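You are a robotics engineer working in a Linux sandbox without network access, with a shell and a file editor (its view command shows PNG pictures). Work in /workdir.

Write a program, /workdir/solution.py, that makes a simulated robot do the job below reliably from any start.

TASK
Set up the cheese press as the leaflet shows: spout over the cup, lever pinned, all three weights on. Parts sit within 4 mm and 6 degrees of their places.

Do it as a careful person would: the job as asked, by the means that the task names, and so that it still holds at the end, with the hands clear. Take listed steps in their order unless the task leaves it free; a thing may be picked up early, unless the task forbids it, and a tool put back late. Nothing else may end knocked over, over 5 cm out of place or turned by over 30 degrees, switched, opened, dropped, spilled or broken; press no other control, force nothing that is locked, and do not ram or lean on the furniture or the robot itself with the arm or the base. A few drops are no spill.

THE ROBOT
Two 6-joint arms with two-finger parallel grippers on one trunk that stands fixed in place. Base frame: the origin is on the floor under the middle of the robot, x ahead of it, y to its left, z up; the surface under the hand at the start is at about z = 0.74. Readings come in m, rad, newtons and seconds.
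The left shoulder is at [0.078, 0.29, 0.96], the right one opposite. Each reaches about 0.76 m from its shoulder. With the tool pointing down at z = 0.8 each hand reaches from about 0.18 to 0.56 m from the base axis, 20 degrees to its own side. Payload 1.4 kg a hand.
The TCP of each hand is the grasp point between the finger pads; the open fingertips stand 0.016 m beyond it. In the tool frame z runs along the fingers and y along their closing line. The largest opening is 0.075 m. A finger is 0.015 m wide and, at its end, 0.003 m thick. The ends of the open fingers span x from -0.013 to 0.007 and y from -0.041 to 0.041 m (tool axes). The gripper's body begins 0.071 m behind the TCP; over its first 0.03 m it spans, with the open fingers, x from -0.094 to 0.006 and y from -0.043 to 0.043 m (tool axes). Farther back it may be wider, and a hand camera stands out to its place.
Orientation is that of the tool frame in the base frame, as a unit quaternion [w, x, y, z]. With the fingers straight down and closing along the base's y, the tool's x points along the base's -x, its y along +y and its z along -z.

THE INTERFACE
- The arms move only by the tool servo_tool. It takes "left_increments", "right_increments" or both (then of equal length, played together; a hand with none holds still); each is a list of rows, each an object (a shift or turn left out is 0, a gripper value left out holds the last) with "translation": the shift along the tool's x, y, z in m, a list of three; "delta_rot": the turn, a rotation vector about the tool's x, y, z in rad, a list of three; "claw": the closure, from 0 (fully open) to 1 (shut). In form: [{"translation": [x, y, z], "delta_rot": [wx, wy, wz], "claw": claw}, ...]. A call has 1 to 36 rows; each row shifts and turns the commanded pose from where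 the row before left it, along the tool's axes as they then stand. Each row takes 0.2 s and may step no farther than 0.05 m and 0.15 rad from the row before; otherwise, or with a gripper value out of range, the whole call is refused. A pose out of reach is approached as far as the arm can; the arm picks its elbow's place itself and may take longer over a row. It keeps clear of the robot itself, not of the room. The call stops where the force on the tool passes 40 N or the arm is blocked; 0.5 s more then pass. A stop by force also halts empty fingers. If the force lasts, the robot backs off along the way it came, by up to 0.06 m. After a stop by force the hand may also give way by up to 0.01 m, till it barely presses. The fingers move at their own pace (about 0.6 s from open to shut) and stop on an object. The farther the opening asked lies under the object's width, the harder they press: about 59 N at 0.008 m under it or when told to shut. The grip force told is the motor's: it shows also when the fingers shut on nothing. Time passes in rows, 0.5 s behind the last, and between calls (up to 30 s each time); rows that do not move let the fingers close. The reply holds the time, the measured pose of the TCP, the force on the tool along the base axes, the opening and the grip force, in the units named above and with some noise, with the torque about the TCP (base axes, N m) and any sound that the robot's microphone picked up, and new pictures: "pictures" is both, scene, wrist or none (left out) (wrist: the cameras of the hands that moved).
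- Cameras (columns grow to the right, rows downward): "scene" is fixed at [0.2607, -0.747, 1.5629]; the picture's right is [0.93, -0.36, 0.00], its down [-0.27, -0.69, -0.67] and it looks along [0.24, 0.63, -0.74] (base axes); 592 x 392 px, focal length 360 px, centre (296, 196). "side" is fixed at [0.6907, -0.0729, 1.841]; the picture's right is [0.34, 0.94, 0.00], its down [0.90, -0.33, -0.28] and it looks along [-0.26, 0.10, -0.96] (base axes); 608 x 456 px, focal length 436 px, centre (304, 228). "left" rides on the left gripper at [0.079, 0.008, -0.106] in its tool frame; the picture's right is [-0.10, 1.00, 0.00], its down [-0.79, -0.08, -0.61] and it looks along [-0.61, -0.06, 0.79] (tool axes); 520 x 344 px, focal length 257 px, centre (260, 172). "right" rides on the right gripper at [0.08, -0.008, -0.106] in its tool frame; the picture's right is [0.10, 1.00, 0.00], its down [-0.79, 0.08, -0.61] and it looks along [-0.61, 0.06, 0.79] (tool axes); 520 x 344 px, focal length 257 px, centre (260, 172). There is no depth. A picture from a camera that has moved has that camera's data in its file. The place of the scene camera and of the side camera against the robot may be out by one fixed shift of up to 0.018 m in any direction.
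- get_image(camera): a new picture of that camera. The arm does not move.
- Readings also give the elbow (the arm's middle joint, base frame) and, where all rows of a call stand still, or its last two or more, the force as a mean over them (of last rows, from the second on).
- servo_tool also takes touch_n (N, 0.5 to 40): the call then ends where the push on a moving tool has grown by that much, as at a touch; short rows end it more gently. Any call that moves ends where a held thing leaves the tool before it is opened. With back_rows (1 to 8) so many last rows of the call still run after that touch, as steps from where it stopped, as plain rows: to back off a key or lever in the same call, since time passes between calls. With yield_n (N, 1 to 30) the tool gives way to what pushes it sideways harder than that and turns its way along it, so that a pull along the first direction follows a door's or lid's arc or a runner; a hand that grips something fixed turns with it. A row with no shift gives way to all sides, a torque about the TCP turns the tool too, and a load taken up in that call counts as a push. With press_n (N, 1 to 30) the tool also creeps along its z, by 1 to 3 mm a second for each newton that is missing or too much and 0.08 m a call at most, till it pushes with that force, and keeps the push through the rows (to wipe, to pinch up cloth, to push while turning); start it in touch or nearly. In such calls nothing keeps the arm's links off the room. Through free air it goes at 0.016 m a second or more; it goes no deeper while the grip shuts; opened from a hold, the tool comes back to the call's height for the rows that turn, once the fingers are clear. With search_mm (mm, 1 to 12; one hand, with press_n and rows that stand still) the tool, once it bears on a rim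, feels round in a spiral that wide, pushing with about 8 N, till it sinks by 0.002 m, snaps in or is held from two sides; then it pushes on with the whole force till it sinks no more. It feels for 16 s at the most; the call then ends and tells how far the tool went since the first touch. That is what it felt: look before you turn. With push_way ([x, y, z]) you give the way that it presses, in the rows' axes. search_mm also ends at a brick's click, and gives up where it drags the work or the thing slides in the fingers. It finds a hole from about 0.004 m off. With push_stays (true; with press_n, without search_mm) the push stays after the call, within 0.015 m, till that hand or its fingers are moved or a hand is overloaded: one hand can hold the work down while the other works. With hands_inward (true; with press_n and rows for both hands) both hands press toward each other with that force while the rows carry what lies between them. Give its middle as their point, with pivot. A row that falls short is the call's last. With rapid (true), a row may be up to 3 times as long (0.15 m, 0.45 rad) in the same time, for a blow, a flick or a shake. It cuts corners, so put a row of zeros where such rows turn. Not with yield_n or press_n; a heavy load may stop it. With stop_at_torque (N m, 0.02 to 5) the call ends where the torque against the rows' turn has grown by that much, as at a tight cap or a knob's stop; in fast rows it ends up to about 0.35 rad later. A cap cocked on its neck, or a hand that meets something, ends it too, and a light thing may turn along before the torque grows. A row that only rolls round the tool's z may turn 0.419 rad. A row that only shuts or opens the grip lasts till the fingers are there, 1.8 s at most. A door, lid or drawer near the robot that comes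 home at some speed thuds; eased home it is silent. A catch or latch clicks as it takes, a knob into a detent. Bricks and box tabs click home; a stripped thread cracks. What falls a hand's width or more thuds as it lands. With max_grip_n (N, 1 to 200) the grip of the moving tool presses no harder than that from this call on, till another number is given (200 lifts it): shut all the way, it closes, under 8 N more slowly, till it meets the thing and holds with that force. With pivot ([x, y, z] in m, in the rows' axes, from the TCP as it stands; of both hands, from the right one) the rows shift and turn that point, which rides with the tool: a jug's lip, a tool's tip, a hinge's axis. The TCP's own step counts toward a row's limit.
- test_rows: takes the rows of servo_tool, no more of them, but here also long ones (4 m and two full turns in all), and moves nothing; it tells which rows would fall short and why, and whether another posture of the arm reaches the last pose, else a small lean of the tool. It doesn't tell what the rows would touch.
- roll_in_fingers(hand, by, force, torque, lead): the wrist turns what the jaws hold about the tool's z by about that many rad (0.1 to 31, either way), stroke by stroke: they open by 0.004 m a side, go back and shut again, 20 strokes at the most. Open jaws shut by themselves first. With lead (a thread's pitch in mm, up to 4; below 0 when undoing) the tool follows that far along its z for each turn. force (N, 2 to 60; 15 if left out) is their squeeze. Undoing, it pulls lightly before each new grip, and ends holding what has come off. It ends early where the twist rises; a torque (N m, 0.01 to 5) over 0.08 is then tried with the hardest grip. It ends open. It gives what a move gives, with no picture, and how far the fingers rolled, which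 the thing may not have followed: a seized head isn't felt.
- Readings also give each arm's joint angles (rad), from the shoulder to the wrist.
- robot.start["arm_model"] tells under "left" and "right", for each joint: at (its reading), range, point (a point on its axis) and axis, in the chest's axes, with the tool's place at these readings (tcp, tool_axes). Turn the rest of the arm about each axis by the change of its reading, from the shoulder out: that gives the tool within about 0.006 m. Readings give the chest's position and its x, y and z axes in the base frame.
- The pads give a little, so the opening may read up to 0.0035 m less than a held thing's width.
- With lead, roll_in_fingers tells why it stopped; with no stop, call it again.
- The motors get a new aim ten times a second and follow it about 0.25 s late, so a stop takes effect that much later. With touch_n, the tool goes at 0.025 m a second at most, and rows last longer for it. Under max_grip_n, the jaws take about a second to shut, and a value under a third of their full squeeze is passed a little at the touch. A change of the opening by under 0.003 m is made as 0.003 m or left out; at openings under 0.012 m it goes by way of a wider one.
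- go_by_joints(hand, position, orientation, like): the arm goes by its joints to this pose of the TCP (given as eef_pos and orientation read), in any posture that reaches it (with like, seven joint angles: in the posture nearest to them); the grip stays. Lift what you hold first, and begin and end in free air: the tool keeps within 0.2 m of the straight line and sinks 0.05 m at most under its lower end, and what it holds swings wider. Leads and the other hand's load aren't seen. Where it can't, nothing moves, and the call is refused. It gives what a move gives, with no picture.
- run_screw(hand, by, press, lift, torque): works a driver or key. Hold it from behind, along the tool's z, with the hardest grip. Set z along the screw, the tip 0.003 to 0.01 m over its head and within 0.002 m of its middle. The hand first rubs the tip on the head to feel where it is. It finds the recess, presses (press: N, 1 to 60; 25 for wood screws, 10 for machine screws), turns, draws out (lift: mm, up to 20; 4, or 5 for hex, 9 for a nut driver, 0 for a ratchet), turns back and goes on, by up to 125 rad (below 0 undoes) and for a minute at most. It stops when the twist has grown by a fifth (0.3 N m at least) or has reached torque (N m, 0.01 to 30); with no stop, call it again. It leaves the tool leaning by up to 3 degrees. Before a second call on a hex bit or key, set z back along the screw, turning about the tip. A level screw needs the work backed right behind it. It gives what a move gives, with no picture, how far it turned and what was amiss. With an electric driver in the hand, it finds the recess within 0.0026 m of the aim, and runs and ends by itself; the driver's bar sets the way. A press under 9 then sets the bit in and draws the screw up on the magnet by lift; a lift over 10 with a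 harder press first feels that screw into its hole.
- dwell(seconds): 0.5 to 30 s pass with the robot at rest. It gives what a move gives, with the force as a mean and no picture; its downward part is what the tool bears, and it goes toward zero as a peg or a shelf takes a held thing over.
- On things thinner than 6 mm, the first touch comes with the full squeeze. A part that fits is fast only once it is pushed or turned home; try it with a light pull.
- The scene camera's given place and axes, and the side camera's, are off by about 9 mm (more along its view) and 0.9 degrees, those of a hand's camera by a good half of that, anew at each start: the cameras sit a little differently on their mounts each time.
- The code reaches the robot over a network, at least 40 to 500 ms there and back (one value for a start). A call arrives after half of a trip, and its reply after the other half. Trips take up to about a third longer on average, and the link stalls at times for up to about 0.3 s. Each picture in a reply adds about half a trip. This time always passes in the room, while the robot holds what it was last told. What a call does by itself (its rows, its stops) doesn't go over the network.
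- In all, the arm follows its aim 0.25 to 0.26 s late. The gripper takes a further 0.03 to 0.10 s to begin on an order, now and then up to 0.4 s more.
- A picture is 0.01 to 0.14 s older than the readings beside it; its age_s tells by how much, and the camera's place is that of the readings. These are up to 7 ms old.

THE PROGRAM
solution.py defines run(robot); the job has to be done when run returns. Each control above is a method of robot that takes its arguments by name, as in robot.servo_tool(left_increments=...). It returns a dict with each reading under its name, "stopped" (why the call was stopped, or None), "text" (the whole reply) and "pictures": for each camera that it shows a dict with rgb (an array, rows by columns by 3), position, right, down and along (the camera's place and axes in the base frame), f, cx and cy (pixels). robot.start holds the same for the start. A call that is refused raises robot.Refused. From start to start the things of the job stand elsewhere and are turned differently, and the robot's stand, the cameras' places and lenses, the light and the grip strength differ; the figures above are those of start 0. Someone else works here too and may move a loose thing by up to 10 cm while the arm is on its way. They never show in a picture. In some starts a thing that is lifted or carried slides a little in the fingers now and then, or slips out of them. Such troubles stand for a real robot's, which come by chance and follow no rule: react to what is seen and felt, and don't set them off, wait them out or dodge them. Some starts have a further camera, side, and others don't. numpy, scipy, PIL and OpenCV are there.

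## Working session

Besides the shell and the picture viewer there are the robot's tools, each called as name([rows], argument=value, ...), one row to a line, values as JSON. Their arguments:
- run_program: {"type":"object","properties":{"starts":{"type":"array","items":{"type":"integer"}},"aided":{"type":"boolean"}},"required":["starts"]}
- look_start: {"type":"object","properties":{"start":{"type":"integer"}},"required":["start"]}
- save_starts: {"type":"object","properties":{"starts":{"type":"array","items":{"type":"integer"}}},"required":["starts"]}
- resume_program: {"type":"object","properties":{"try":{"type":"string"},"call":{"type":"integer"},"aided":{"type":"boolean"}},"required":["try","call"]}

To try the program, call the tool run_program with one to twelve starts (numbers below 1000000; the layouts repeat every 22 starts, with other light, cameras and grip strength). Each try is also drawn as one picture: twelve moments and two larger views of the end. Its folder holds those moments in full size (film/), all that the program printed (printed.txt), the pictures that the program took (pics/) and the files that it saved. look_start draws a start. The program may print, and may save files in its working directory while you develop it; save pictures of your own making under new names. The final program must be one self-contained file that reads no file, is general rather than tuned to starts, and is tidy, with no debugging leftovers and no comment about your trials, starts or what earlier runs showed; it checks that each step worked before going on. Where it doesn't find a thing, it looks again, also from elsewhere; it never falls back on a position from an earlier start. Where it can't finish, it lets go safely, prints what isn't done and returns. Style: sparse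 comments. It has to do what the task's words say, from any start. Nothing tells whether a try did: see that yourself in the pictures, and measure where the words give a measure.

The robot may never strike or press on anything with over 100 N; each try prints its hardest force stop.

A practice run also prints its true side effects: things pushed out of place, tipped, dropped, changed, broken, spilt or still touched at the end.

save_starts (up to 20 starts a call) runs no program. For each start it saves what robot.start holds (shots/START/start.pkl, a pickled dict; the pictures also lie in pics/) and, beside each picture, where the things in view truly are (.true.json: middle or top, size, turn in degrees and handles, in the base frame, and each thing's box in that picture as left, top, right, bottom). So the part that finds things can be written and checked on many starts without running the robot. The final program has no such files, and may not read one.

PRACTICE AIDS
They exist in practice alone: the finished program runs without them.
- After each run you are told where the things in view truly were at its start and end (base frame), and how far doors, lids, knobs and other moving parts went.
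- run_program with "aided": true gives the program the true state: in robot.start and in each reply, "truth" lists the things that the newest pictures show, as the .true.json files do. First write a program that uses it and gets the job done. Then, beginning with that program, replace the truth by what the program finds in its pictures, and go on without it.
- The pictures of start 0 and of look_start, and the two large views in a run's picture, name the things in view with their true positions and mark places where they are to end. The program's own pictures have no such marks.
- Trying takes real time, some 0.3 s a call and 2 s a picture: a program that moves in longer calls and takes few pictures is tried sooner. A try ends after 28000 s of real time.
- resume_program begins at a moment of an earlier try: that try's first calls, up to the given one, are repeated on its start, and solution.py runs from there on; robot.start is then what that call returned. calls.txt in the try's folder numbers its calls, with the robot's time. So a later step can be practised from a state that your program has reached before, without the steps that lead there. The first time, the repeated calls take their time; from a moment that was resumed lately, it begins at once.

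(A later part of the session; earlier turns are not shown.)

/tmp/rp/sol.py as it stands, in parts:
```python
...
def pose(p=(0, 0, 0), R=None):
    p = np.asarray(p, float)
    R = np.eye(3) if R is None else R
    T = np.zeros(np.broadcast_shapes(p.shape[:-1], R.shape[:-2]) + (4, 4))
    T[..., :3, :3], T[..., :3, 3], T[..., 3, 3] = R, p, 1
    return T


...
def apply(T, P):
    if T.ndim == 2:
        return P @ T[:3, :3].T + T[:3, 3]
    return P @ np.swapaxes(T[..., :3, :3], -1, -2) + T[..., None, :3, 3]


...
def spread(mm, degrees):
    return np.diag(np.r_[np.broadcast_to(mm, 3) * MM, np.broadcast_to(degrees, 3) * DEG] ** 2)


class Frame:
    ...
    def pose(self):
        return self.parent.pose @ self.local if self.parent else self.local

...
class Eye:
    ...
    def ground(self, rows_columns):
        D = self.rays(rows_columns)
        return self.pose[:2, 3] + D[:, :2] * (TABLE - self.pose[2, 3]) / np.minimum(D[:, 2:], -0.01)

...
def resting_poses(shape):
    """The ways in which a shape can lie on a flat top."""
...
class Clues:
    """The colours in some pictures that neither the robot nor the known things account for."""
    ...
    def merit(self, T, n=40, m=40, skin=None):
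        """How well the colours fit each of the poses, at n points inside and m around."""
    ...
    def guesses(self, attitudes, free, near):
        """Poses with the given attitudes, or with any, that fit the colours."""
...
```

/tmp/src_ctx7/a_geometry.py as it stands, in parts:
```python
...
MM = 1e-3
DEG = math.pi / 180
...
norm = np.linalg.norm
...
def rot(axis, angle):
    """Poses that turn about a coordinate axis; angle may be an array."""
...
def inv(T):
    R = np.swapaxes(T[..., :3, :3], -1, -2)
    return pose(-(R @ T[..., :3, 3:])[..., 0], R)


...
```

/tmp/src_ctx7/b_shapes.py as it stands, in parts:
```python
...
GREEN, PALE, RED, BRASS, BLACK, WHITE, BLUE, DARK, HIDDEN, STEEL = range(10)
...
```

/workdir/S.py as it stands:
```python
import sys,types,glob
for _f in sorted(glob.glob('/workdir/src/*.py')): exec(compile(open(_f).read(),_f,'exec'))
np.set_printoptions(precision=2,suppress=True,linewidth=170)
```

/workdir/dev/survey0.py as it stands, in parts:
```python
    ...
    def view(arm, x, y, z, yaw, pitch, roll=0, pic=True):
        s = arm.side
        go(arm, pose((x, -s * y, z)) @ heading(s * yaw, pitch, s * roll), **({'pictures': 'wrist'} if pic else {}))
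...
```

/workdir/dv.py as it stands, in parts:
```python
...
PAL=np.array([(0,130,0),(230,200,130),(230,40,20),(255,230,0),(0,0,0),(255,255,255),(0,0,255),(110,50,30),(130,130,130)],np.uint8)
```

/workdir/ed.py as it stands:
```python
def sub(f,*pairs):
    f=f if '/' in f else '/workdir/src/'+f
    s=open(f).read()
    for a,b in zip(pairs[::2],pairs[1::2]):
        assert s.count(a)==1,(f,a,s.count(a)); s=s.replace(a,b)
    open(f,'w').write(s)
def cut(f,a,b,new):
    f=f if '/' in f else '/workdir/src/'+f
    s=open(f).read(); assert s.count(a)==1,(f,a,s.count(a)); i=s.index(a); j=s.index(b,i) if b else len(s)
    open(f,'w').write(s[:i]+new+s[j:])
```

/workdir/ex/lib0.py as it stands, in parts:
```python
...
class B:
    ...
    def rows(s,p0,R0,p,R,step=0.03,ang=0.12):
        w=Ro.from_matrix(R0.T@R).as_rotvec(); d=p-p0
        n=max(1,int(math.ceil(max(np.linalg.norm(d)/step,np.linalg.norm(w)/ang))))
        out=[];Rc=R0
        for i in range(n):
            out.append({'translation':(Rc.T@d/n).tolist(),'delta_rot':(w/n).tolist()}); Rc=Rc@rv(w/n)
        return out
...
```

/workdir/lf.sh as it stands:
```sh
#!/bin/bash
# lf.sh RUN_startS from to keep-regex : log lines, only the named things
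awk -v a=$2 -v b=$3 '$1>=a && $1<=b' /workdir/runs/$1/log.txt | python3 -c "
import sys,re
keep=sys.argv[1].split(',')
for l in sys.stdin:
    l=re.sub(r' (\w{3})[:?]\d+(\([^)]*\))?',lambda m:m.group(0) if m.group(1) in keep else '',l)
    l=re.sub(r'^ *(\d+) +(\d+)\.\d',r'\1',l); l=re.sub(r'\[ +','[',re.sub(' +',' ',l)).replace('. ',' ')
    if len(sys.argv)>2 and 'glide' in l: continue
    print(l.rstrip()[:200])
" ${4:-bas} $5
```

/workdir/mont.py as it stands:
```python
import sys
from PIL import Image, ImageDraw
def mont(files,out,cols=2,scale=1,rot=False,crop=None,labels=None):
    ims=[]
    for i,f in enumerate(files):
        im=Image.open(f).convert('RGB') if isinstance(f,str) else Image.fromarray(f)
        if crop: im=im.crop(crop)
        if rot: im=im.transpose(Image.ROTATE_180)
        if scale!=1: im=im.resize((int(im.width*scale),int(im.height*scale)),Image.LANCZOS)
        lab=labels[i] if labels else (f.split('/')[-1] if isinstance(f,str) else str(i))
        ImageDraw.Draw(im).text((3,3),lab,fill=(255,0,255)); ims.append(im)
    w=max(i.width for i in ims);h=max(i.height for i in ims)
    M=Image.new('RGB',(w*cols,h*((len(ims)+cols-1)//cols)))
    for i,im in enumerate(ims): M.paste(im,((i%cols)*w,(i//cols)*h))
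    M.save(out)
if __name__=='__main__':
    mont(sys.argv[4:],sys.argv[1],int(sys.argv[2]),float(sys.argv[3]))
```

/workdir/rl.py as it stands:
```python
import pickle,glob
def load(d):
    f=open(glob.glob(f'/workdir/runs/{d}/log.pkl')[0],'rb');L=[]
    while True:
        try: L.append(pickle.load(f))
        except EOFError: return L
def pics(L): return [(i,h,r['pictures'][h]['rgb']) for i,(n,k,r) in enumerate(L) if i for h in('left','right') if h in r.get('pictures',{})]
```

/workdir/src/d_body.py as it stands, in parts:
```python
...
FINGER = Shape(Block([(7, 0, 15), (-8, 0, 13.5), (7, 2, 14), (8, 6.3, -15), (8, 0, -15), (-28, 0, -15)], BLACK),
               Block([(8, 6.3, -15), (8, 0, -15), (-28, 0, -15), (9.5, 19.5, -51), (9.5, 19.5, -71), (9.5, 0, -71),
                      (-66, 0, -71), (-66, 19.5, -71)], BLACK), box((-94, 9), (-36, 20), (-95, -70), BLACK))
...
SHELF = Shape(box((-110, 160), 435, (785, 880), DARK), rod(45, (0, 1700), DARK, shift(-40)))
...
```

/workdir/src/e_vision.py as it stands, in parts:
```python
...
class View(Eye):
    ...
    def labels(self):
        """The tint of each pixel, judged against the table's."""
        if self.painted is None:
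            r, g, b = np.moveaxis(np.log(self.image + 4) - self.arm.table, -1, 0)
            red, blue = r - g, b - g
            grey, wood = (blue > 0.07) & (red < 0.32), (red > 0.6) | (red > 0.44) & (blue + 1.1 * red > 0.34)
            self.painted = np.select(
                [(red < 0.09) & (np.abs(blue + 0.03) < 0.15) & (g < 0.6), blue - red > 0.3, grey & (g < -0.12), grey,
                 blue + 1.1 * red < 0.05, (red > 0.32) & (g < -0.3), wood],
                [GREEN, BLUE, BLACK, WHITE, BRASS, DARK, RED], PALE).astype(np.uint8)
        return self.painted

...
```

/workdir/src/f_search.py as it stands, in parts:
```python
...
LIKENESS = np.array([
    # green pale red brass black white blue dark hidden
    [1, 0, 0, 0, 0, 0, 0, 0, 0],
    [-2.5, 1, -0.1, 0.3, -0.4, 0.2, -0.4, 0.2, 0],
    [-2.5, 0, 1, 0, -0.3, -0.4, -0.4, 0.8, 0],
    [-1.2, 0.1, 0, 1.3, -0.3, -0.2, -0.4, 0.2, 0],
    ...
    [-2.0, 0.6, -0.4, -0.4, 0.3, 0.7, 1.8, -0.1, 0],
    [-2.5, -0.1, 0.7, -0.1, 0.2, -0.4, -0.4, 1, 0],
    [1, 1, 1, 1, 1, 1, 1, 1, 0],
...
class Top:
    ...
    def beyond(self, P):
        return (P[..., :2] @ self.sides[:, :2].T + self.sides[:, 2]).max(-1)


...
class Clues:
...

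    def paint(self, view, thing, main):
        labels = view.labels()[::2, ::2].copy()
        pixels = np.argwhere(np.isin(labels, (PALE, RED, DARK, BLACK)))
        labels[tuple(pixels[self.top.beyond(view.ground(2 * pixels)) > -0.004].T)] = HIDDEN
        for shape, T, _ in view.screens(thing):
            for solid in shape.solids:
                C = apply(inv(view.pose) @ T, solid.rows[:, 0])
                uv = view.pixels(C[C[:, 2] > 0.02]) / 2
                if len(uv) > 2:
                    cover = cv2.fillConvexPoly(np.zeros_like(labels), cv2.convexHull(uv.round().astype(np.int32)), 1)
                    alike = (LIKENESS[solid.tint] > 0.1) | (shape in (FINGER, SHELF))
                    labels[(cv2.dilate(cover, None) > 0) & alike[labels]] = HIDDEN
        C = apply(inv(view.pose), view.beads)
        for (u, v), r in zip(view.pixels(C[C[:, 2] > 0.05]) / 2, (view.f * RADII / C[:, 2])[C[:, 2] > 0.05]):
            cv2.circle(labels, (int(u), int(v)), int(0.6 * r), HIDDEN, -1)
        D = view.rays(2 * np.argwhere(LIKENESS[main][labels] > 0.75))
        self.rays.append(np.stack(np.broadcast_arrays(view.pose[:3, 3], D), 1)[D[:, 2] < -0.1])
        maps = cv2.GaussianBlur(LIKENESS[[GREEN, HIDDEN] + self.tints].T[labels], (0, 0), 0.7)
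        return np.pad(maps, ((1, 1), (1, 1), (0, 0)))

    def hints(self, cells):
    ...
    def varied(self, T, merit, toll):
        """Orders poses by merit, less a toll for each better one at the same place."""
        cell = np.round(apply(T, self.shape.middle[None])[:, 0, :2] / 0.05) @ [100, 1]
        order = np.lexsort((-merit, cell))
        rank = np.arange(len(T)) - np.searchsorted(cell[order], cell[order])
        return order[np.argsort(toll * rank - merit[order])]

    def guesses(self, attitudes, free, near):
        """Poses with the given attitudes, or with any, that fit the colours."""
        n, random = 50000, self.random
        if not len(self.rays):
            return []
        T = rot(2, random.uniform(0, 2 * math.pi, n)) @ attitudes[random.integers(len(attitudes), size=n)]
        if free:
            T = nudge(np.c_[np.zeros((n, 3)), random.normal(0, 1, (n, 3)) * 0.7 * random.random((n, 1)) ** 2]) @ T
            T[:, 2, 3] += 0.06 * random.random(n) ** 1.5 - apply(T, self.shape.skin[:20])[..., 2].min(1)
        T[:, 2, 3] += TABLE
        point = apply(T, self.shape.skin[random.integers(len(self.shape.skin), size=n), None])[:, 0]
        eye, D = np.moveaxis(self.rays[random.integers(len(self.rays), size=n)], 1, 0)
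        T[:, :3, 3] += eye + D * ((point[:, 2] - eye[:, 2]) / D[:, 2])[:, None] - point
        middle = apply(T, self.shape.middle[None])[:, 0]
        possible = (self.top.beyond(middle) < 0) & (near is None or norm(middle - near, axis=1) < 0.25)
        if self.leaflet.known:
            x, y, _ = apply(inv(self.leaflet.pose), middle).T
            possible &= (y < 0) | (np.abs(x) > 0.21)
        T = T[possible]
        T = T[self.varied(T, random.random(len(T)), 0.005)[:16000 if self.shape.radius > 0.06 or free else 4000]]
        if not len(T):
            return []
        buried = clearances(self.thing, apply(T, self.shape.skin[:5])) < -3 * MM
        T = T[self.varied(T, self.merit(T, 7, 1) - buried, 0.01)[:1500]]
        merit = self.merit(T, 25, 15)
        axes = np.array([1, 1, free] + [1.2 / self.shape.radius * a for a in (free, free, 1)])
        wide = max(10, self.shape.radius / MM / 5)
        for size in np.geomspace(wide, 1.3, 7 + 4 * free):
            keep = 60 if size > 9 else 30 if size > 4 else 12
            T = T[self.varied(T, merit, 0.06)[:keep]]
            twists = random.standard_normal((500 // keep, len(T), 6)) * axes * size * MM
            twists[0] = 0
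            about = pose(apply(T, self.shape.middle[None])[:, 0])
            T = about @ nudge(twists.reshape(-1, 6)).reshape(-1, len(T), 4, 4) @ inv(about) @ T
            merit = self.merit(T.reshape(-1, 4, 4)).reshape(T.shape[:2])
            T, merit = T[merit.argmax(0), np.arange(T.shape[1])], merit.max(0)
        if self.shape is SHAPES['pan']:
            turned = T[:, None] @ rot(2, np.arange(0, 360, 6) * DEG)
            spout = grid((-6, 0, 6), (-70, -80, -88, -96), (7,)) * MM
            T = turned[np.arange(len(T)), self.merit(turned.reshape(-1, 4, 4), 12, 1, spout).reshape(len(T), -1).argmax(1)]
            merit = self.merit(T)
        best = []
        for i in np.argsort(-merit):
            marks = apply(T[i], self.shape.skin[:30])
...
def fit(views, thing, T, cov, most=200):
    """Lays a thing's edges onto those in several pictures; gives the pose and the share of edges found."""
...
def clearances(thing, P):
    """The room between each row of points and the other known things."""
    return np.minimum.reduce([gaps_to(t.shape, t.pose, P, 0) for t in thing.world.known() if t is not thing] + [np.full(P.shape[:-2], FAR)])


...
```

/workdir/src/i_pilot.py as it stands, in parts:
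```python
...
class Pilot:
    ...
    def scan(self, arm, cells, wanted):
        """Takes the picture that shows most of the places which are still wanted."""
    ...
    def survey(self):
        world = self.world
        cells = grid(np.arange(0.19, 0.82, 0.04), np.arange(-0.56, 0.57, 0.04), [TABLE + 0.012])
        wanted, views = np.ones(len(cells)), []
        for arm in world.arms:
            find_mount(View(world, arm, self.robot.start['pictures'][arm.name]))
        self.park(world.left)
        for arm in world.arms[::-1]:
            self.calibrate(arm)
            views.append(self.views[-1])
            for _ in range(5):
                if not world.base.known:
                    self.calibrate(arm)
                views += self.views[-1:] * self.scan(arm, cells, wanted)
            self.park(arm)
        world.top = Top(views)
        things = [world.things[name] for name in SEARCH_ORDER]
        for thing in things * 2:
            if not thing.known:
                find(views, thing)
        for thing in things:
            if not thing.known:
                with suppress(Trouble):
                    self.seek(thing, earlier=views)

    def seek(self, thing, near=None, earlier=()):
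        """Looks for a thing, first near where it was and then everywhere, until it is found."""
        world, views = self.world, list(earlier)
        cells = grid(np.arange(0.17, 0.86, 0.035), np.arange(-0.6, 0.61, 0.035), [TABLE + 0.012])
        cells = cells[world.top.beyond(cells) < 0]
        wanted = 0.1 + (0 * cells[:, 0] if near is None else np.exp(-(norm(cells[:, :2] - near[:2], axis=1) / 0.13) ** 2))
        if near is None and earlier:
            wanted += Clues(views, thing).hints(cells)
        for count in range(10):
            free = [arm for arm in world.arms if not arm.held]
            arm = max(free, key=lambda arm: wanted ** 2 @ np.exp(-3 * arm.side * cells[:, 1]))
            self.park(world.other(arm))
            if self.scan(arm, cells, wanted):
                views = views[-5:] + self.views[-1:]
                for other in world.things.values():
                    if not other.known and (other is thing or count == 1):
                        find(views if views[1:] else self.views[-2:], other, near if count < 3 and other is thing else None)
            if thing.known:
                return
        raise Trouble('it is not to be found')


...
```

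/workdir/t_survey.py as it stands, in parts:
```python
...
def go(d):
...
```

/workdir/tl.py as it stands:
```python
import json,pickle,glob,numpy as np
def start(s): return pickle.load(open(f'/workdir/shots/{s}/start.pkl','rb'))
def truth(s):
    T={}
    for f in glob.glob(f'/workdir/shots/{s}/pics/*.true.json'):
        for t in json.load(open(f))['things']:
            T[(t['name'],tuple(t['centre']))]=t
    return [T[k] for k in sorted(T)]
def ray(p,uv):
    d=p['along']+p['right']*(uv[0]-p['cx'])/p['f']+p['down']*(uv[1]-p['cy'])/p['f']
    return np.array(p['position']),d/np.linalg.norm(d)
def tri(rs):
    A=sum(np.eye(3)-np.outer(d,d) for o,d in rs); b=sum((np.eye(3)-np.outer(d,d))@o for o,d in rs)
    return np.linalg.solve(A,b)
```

View /workdir/v/lv.png

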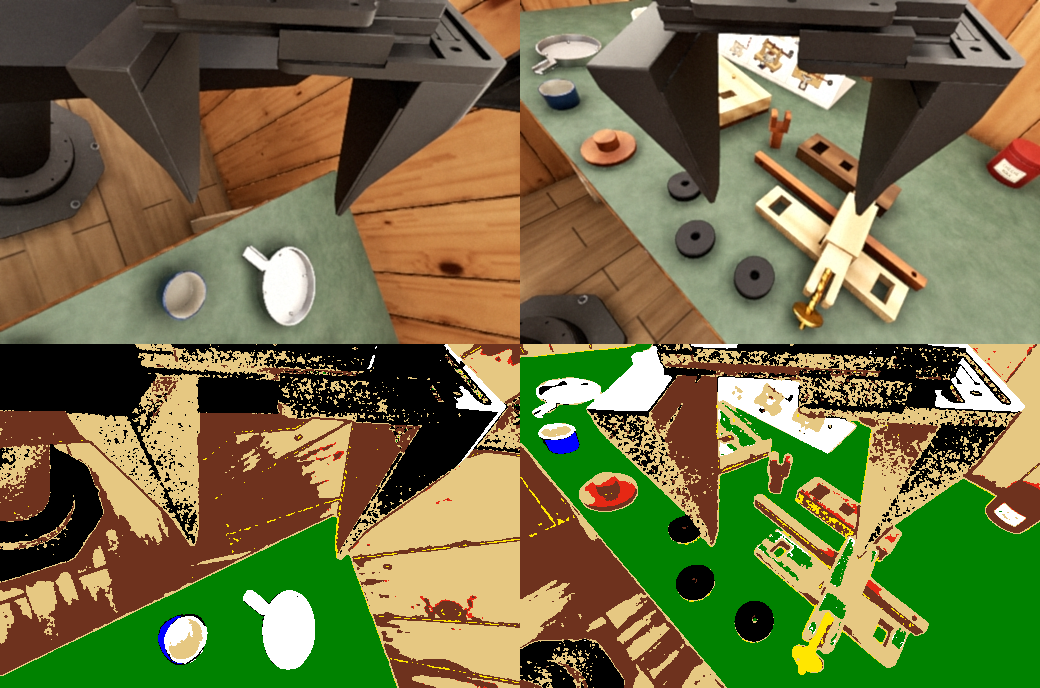

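```bash
cd /workdir && export OMP_NUM_THREADS=1 OPENBLAS_NUM_THREADS=1 && python - <<'E'
from ed import *
sub('e_vision.py','''            self.painted = np.select(
                [(red < 0.09) & (np.abs(blue + 0.03) < 0.15) & (g < 0.6), blue - red > 0.3, grey & (g < -0.12), grey,
                 blue + 1.1 * red < 0.05, (red > 0.32) & (g < -0.3), wood],
                [GREEN, BLUE, BLACK, WHITE, BRASS, DARK, RED], PALE).astype(np.uint8)
''','''            burnt = (self.image[..., 0] > 205) & (self.image[..., 2] > 140)
            self.painted = np.select(
                [(red < 0.09) & (np.abs(blue + 0.03) < 0.15) & (g < 0.6) & ~burnt, blue - red > 0.3, grey & (g < -0.12), grey,
                 burnt, blue + 1.1 * red < 0.05, (red > 0.32) & (g < -0.3), wood],
                [GREEN, BLUE, BLACK, WHITE, PALE, BRASS, DARK, RED], PALE).astype(np.uint8)
''')
E
(RP=/tmp/rp1 python t_survey.py 016_start{111,114,116,118,119} > /tmp/o1 2>&1 &  RP=/tmp/rp2 python t_survey.py 016_start{125,126,128,130} > /tmp/o2 2>&1; wait); cat /tmp/o1 /tmp/o2; ./lf.sh 016_start116 43 66 pos noglide | grep -v 'travel' | tail -32 | cut -c1-130
```

```text
016_start111 17s 
016_start114 17s post err 7 tilt 0/0 (1.08, 0.68) | plunger err 8 tilt 0/0 (1.0, 0.61)
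016_start116 24s post NOT FOUND [(0.81, 0.62), (0.62, 0.3)] | plunger err 5 tilt 0/0 (0.94, 0.62) | spindle err 6 tilt 0/0 (1.38, 0.84)
016_start118 17s 
016_start119 18s cup err 7 tilt 0/0 (1.31, 0.65) | follower err 8 tilt 0/0 (1.31, 0.75) | bar err 8 tilt 0/0 (1.28, 0.7) | plunger err 8 tilt 0/0 (1.2, 0.68) | lever err 7 tilt 0/0 (1.46, 0.93) | weight 1 err 9 tilt 0/0 (1.26, 0.93) | weight 2 err 7 tilt 0/0 (1.22, 0.77) | weight 3 err 8 tilt 0/0 (1.01, 0.62)
016_start125 17s follower err 6 tilt 0/0 (1.42, 0.82) | post err 11 tilt 0/0 (1.31, 0.78) | plunger err 7 tilt 0/0 (1.02, 0.65) | lever err 8 tilt 0/0 (1.43, 0.94) | weight 3 err 6 tilt 0/0 (1.28, 0.86)
016_start126 28s post NOT FOUND [(0.56, 0.28), (0.55, 0.27)] | lever err 2 tilt 0/0 (0.98, 0.74) | spindle err 2 tilt 50/46 (0.97, 0.51)
016_start128 29s plunger err 6 tilt 0/0 (0.95, 0.52) | weight 3 err 1 tilt 0/0 (0.91, 0.71)
016_start130 18s bar err 6 tilt 0/0 (1.38, 0.8) | spindle err 8 tilt 0/0 (1.45, 0.88) | weight 3 err 7 tilt 4/0 (1.13, 0.91)
43 find cup True [368.7 256.8 756.9] tilt 0 (-4.3 -1.2 -0.1) 1.19/0.54
43 find weight 1 True [376.8 -143.6 747.5] tilt 0 (-4.2 -1.6 -0.5) 1.32/0.90 1.26/0.95 1.23/0.85
43 find weight 2 True [384.6 -462.2 747.5] tilt 0 (-5.4 -5.2 -0.5) 1.27/0.96 1.24/0.86 0.48/0.24
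43 find weight 3 True [533.9 -131.6 747.5] tilt 0 (-2.1 -2.6 -0.5) 1.24/0.85 0.57/0.32 0.49/0.25
43 find plunger True [614.3 -379.6 780 ] tilt 0 (-4.7 -3.6 0.0) 0.94/0.62 0.90/0.62 0.88/0.63 [2.6s]
43 find pin True [340.6 107.7 749 ] tilt 0 (-3.4 -1.3 0.0) 1.54/0.77 0.75/0.15 0.73/0.34
43 find spindle True [660.2 -456.4 780 ] tilt 0 (-5.8 -5.4 0.0) 1.37/0.82 0.74/0.30 0.69/0.17
43 find post False [0 0 91.] tilt 0 0.66/0.38 0.63/0.30 0.63/0.29 [3.1s]
43 SEEK post
45 look r
45 find post False [0 0 91.] tilt 0 0.63/0.38 0.63/0.37 0.61/0.34 [2.2s]
47 look r
47 find post False [0 0 91.] tilt 0 0.63/0.42 0.62/0.35 0.60/0.36 [2.1s]
49 look r
49 find post False [0 0 91.] tilt 0 0.84/0.62 0.63/0.42 0.54/0.41 [2.5s]
51 look r
51 find post False [0 0 91.] tilt 0 0.70/0.55 0.59/0.48 0.58/0.42 [2.2s]
53 look r
53 find post False [0 0 91.] tilt 0 0.80/0.62 0.62/0.44 0.53/0.38 [2.9s]
55 look r
55 find post False [0 0 91.] tilt 0 0.54/0.37 0.51/0.31 0.50/0.32 [2.5s]
57 look r
57 find post False [0 0 91.] tilt 0 0.64/0.45 0.59/0.40 0.46/0.25 [2.9s]
59 look r
59 find post False [0 0 91.] tilt 0 0.51/0.41 0.51/0.35 0.50/0.26 [2.4s]
62 look l
62 find post False [0 0 91.] tilt 0 0.48/0.25 0.47/0.34 0.47/0.30 [2.8s]
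65 look r
65 find post False [0 0 91.] tilt 0 0.61/0.45 0.55/0.49 0.49/0.25 [2.0s]
65 STEP cup
65 plan cup: fit cost 0.8 left (0.366 0.257 0.769) pitch 15
66 TAKE cup left
```

```bash
cd /workdir && export OMP_NUM_THREADS=1 OPENBLAS_NUM_THREADS=1 && python - <<'E'
import tl,numpy as np
from lv import *
for L in range(22):
    tr={t['name']:t for t in tl.truth(L)}
    b=tr['cheese press base']['centre']
    p=tr.get('guide post'); print(L,b[:2],p and (p['centre'][:2],p['tilt']),end=' | ')
E
python lv.py 016_start116 36,38,40,42,45,47,49,51,53 s=1 raw c=3
```

```text
0 [0.456, 0.08] ([0.659, -0.431], 0) | 1 [0.533, 0.123] ([0.662, -0.091], 0) | 2 [0.574, 0.016] ([0.626, -0.17], 0) | 3 [0.494, 0.16] ([0.656, 0.059], 0) | 4 [0.494, 0.06] ([0.682, 0.037], 0) | 5 [0.46, -0.02] ([0.519, -0.533], 0) | 6 [0.542, 0.053] ([0.71, 0.014], 0) | 7 [0.515, 0.125] ([0.681, -0.35], 0) | 8 [0.468, 0.126] ([0.441, -0.378], 0) | 9 [0.483, 0.096] ([0.362, -0.112], 0) | 10 [0.528, 0.14] ([0.647, -0.087], 0) | 11 [0.51, 0.056] ([0.553, -0.134], 0) | 12 [0.553, 0.128] ([0.568, -0.063], 0) | 13 [0.605, -0.01] ([0.686, -0.452], 0) | 14 [0.503, -0.029] ([0.551, -0.222], 0) | 15 [0.559, 0.139] ([0.743, -0.177], 0) | 16 [0.612, 0.001] ([0.542, -0.434], 92) | 17 [0.479, 0.087] ([0.659, 0.016], 0) | 18 [0.554, 0.144] ([0.445, -0.092], 92) | 19 [0.444, -0.04] ([0.529, -0.219], 0) | 20 [0.587, 0.154] ([0.733, -0.233], 0) | 21 [0.509, 0.016] ([0.594, -0.196], 0) | 
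```

View /workdir/v/lv.png

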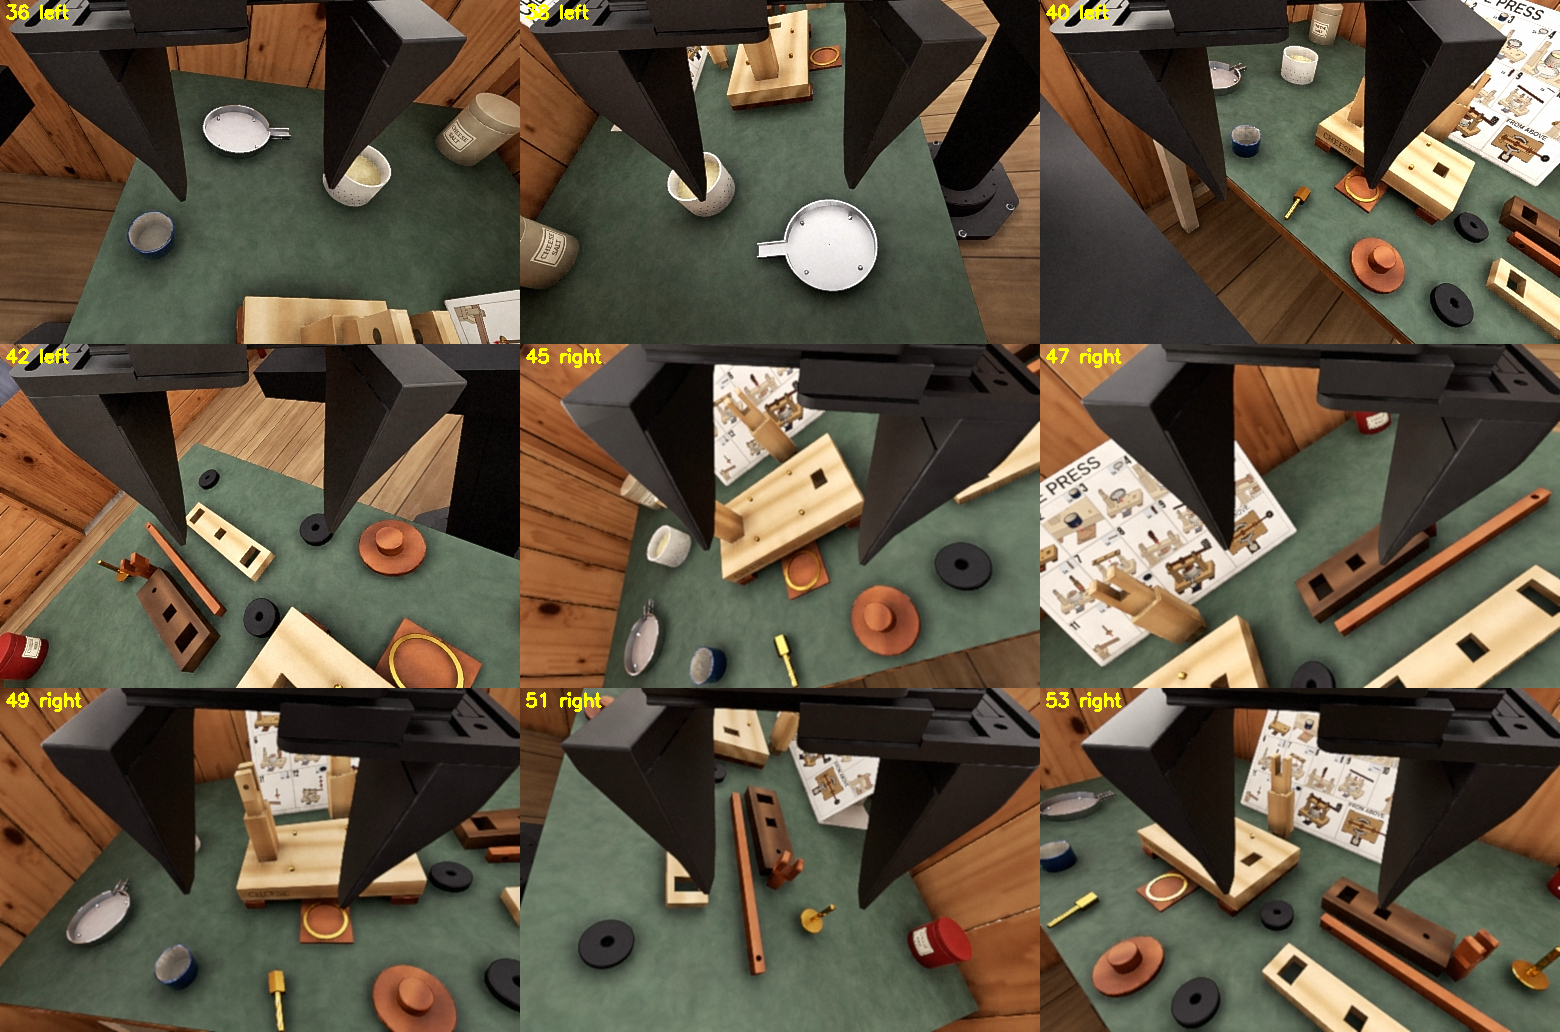

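```bash
cd /workdir && export OMP_NUM_THREADS=1 OPENBLAS_NUM_THREADS=1 && python - <<'E'
from ed import *
cut('f_search.py','''    def paint(self''','''        C = apply(inv(view.pose), view.beads)''','''    def paint(self, view, thing, main):
        def cover(solid, T):
            C = apply(inv(view.pose) @ T, solid.rows[:, 0])
            uv, mask = view.pixels(C[C[:, 2] > 0.02]) / 2, np.zeros_like(labels)
            if len(uv) > 2:
                cv2.fillConvexPoly(mask, cv2.convexHull(uv.round().astype(np.int32)), 1)
            return cv2.dilate(mask, None) > 0

        plain, screens = view.labels()[::2, ::2], view.screens(thing)
        labels, pixels = plain.copy(), np.argwhere(np.isin(plain, (PALE, RED, DARK, BLACK)))
        labels[tuple(pixels[self.top.beyond(view.ground(2 * pixels)) > -0.004].T)] = HIDDEN
        if thing.kind == 'post' and self.leaflet.known:
            screens = [screen for screen in screens if screen[0] is not self.leaflet.shape]
            paper = cover(self.leaflet.shape.solids[0], self.leaflet.pose)
            labels[paper] = np.where(plain == WHITE, GREEN, plain)[paper]
        for shape, T, _ in screens:
            for solid in shape.solids:
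                alike = (LIKENESS[solid.tint] > 0.1) | (shape in (FINGER, SHELF))
                labels[cover(solid, T) & alike[labels]] = HIDDEN
''')
sub('f_search.py','[-2.5, 0, 1, 0, -0.3','[-2.5, 0.15, 1, 0, -0.3','[-2.5, -0.1, 0.7,','[-2.5, 0.2, 0.7,')
E
(RP=/tmp/rp1 python t_survey.py 016_start{116,111,114,118} > /tmp/o1 2>&1 &  RP=/tmp/rp2 python t_survey.py 016_start{126,128,125,130} > /tmp/o2 2>&1; wait); cat /tmp/o1 /tmp/o2; grep 'find post' /tmp/rp1/log.txt
```

```text
016_start116 20s post err 13 tilt 0/0 (1.1, 0.57) | plunger err 4 tilt 0/0 (0.95, 0.63)
016_start111 18s 
016_start114 19s post err 7 tilt 0/0 (1.28, 0.69) | plunger err 6 tilt 0/0 (1.07, 0.68)
016_start118 18s 
016_start126 30s post NOT FOUND [(0.83, 0.51), (0.83, 0.49)] | spindle err 2 tilt 50/46 (0.97, 0.51)
016_start128 28s post NOT FOUND [(0.67, 0.28), (0.64, 0.27)] | plunger err 6 tilt 0/0 (0.99, 0.57) | weight 3 err 1 tilt 0/0 (0.93, 0.71)
016_start125 20s follower err 6 tilt 0/0 (1.43, 0.82) | post err 11 tilt 0/0 (1.32, 0.8) | plunger err 7 tilt 0/0 (1.0, 0.65) | lever err 8 tilt 0/0 (1.45, 0.94) | weight 3 err 6 tilt 0/0 (1.28, 0.86)
016_start130 18s bar err 7 tilt 0/0 (1.38, 0.8) | lever err 6 tilt 0/0 (1.42, 0.89) | spindle err 8 tilt 0/0 (1.45, 0.88) | weight 3 err 7 tilt 0/0 (1.14, 0.9)
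  43   92.6   find post True [ 437.2 -382.6  831. ] tilt 0 (-3.8 -4.6 0.0) 1.33/0.77 0.96/0.43 0.73/0.35 [1.6s]
```

```bash
cd /workdir && export OMP_NUM_THREADS=1 OPENBLAS_NUM_THREADS=1 && cat > t_x.py <<'E'
import t_survey, cv2, numpy as np, sys, os
from dv import PAL
os.environ['PATCH']='''
_f=find
def find(v,t,*a,**k):
    global VV; VV=v
    return t.kind!="post" and _f(v,t,*a,**k)
'''
d=sys.argv[1]
try: t_survey.go(d)
except AttributeError: pass
g=sys.modules['sol'].__dict__; globals().update({k:v for k,v in g.items() if not k.startswith('__')})
np.set_printoptions(precision=3)
V=VV; w=V[0].world; t=w.things['post']
c=Clues(V,t); T=pose((0.542,-0.434,0.776))@rot(2,math.pi)@rot(1,92*DEG)@pose(-t.shape.middle) if '126' in d else pose((0.445,-0.092,0.776))@rot(1,92*DEG)@pose(-t.shape.middle)
T2,s=fit(V,t,T,spread(4,3)); print('true',s,c.merit(T2[None],150,150),apply(T2,t.shape.middle),len(c.rays))
ims=[]
for v,m in zip(V,c.maps):
    im=np.dstack([np.clip(m[...,2],0,1),np.clip(m[...,0],0,1)*.5,(1-m[...,1])*.5])[1:-1,1:-1]*255
    for u in v.pixels(apply(inv(v.pose)@T2,t.shape.skin[:40]))/2: cv2.circle(im,(int(u[0]),int(u[1])),1,(255,255,255),-1)
    ims.append(cv2.resize(im[::-1,::-1].astype(np.uint8),None,fx=1.5,fy=1.5))
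cv2.imwrite('/workdir/v/%s.png'%d[-3:],np.vstack([np.hstack(ims[i:i+4]) for i in (0,4,8)])[...,::-1])
for k in range(3):
  for T in c.guesses(resting_poses(t.shape),1,None): print(apply(T,t.shape.middle).round(3),T[2,2].round(2),c.merit(T[None],150,150))
E
(RP=/tmp/rp1 python t_x.py 016_start126 > /tmp/o1 2>&1 &  RP=/tmp/rp2 python t_x.py 016_start128 > /tmp/o2 2>&1; wait); cat /tmp/o1 /tmp/o2; python -c "
import cv2,numpy as np
cv2.imwrite('v/lv.png',np.vstack([cv2.imread('v/126.png'),cv2.imread('v/128.png')]))"
```

```text
true 0.863085777085806 [0.267] [ 0.543 -0.434  0.776] 5775
[ 0.868 -0.141  0.789] 0.41 [0.885]
[ 0.835 -0.13   0.798] 0.43 [0.856]
[0.933 0.384 0.77 ] 0.28 [0.755]
[ 0.849 -0.141  0.795] 0.44 [0.814]
[0.991 0.422 0.757] -0.05 [0.8]
[0.985 0.425 0.76 ] 0.01 [0.752]
[0.945 0.388 0.768] 0.23 [0.768]
[0.985 0.378 0.761] -0.08 [0.699]
[0.985 0.427 0.756] -0.04 [0.679]
true 0.443840569337622 [0.581] [ 0.447 -0.097  0.776] 9480
[0.879 0.624 0.757] -0.01 [0.811]
[ 0.454 -0.093  0.769] -0.01 [0.719]
[0.817 0.575 0.796] 0.53 [0.763]
[0.877 0.608 0.758] -0.1 [0.854]
[0.882 0.625 0.757] -0.04 [0.818]
[0.892 0.616 0.762] -0.02 [0.769]
[0.886 0.616 0.755] -0.03 [0.776]
[0.871 0.618 0.758] -0.1 [0.824]
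[0.882 0.624 0.756] -0.06 [0.835]
```

View /workdir/v/lv.png

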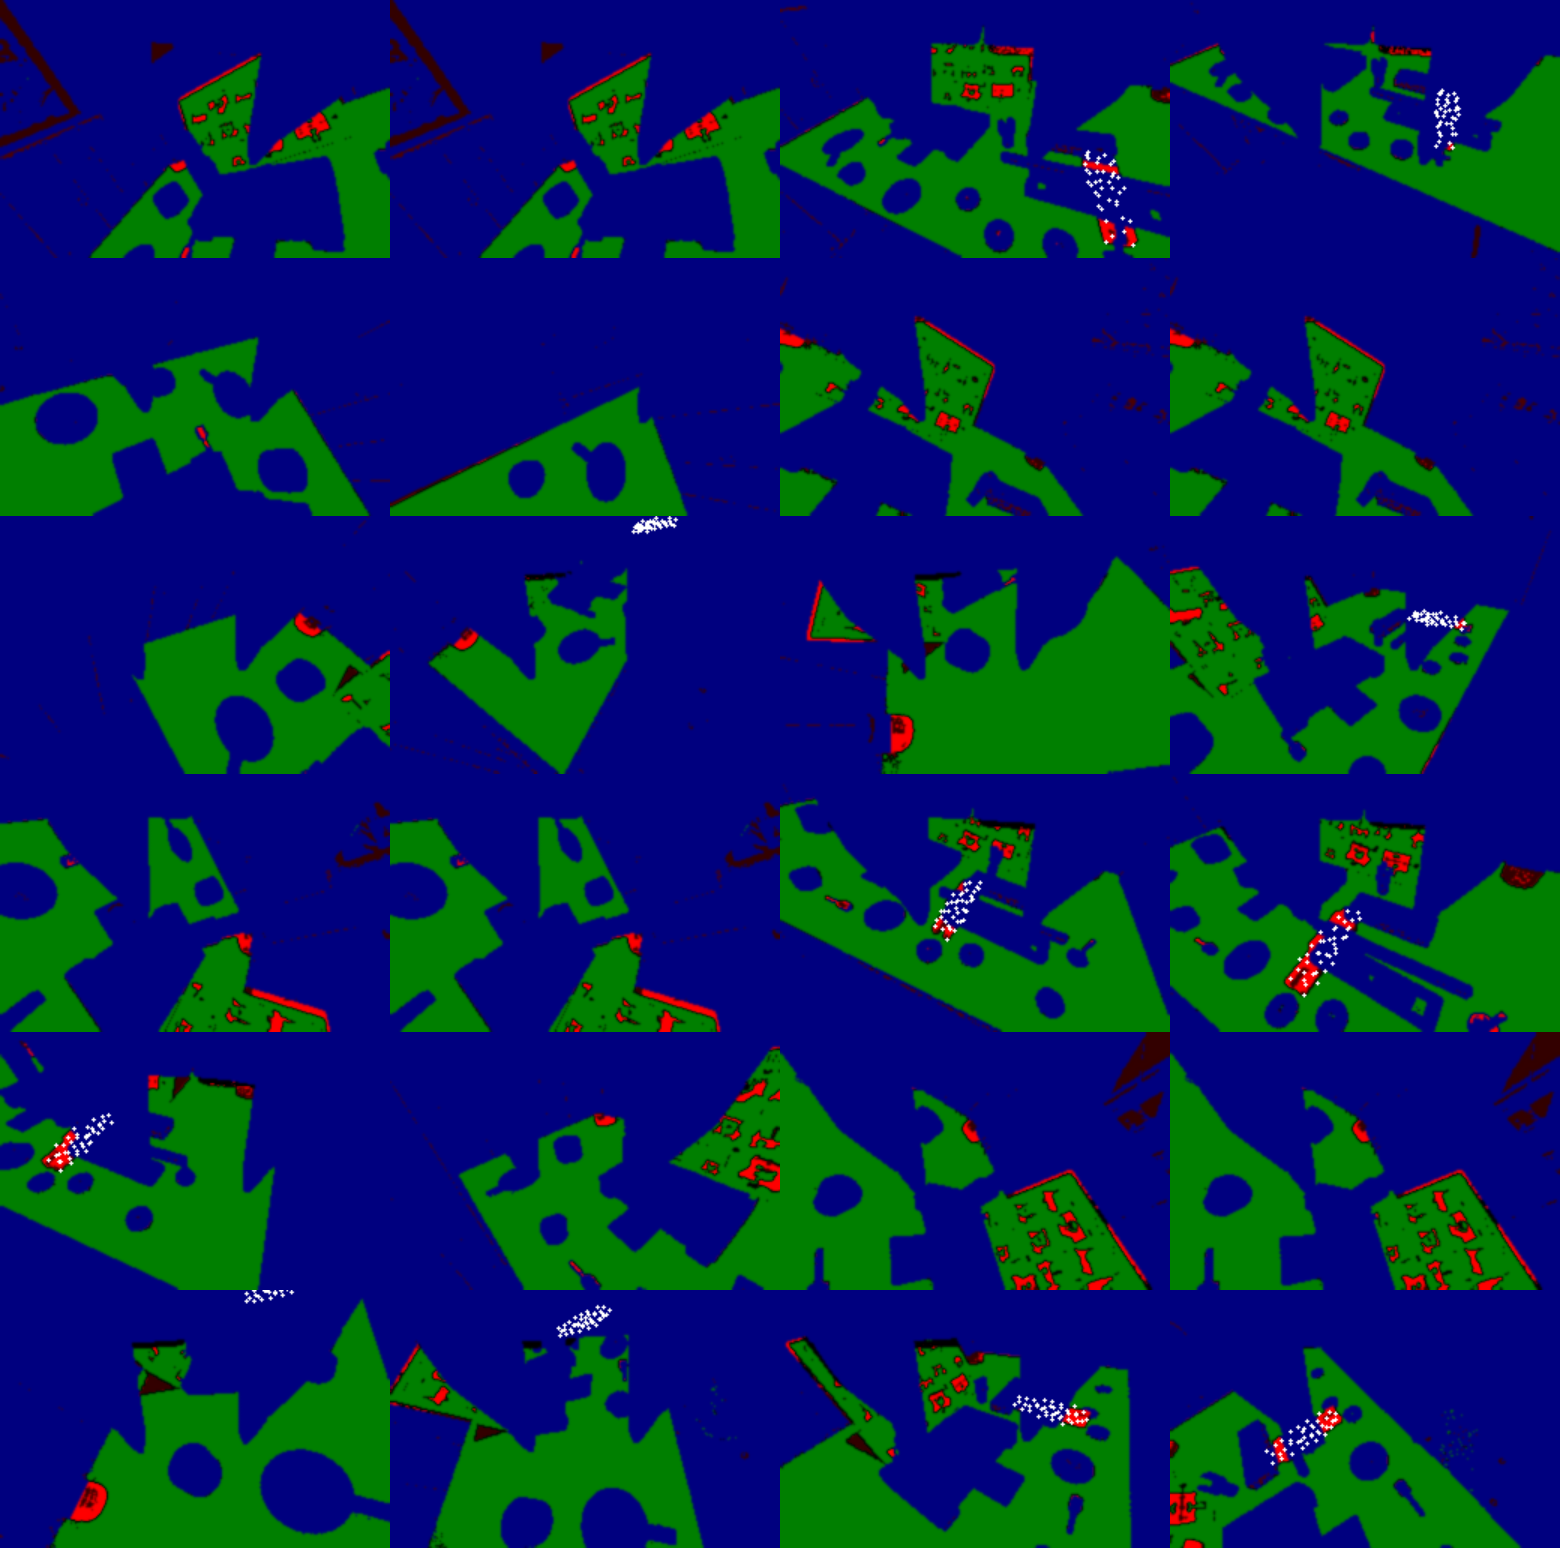

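```bash
cd /workdir && export OMP_NUM_THREADS=1 OPENBLAS_NUM_THREADS=1 && python - <<'E'
from ed import *
sub('i_pilot.py','''                views += self.views[-1:] * self.scan(arm, cells, wanted)
''','''                if self.scan(arm, cells, wanted):
                    views.append(self.views[-1])
''')
sub('f_search.py','''        middle = apply(T, self.shape.middle[None])[:, 0]
        possible = (self.top.beyond(middle) < 0) & (near is None or norm(middle - near, axis=1) < 0.25)
        if self.leaflet.known:
            x, y, _ = apply(inv(self.leaflet.pose), middle).T
            possible &= (y < 0) | (np.abs(x) > 0.21)
        T = T[possible]
''','''        T = T[self.possible(T, near)]
''','''        buried = clearances(self.thing, apply(T, self.shape.skin[:5])) < -3 * MM
        T = T[self.varied(T, self.merit(T, 7, 1) - buried, 0.01)[:1500]]
''','''        buried = clearances(self.thing, apply(T, self.shape.skin[:5])) < -5 * MM
        T = T[self.varied(T, self.merit(T, 7, 1) - buried, 0.01)[:1500]]
''','''            merit = self.merit(T.reshape(-1, 4, 4)).reshape(T.shape[:2])
''','''            merit = (self.merit(T.reshape(-1, 4, 4)) + self.possible(T.reshape(-1, 4, 4), near) - 1).reshape(T.shape[:2])
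''','''    def guesses(self''','''    def possible(self, T, near):
        middle = apply(T, self.shape.middle[None])[:, 0]
        possible = (self.top.beyond(middle) < 0) & (near is None or norm(middle - near, axis=1) < 0.25)
        if self.leaflet.known:
            x, y, _ = apply(inv(self.leaflet.pose), middle).T
            possible &= ((y < -0.01) | (np.abs(x) > 0.21)) & (middle[:, 0] < 0.8)
        return possible

    def guesses(self''')
E
(RP=/tmp/rp1 python t_x.py 016_start126 > /tmp/o1 2>&1 &  RP=/tmp/rp2 python t_x.py 016_start128 > /tmp/o2 2>&1; wait); cat /tmp/o1 /tmp/o2;(RP=/tmp/rp1 python t_survey.py 016_start{116,111,114,118} > /tmp/o1 2>&1 &  RP=/tmp/rp2 python t_survey.py 016_start{126,128,125,130} > /tmp/o2 2>&1; wait); cat /tmp/o1 /tmp/o2
```

```text
true 0.8433789994741331 [0.393] [ 0.541 -0.434  0.777] 5212
[ 0.526 -0.442  0.768] -0.12 [0.367]
[0.795 0.437 0.885] 0.6 [0.515]
[ 0.797 -0.122  0.821] -0.37 [0.445]
[ 0.796 -0.122  0.818] 0.45 [0.535]
[0.796 0.429 0.88 ] -0.6 [0.534]
[ 0.543 -0.435  0.76 ] 0.11 [0.427]
[ 0.539 -0.443  0.763] -0.01 [0.403]
[0.793 0.432 0.888] -0.66 [0.501]
[ 0.547 -0.428  0.763] -0.06 [0.352]
true 0.4236753273736467 [0.561] [ 0.447 -0.098  0.776] 8480
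[ 0.459 -0.092  0.771] -0.07 [0.707]
[ 0.475 -0.092  0.774] -0.06 [0.633]
[ 0.474 -0.099  0.772] 0.06 [0.618]
[ 0.454 -0.095  0.77 ] -0.03 [0.685]
[ 0.453 -0.095  0.774] 0.06 [0.665]
[ 0.489 -0.095  0.772] -0.21 [0.544]
[ 0.45  -0.093  0.773] 0.02 [0.71]
[ 0.457 -0.097  0.774] -0.01 [0.648]
[ 0.472 -0.096  0.775] -0.01 [0.657]
016_start116 19s post err 6 tilt 0/0 (1.07, 0.57) | spindle err 6 tilt 0/0 (1.36, 0.8)
016_start111 18s 
016_start114 20s 
016_start118 20s 
016_start126 27s post NOT FOUND [(0.54, 0.42), (0.52, 0.57)] | spindle err 2 tilt 50/46 (1.04, 0.55)
016_start128 26s plunger err 6 tilt 0/0 (1.01, 0.63) | weight 3 err 1 tilt 0/0 (0.99, 0.71)
016_start125 19s follower err 6 tilt 0/0 (1.43, 0.82) | post err 10 tilt 0/0 (1.34, 0.8) | plunger err 7 tilt 0/0 (1.07, 0.63) | lever err 6 tilt 0/0 (1.43, 0.91) | weight 1 err 6 tilt 0/0 (1.39, 0.96)
016_start130 19s bar err 6 tilt 0/0 (1.4, 0.8) | spindle err 8 tilt 0/0 (1.3, 0.73) | weight 2 err 7 tilt 0/0 (1.22, 0.9)
```

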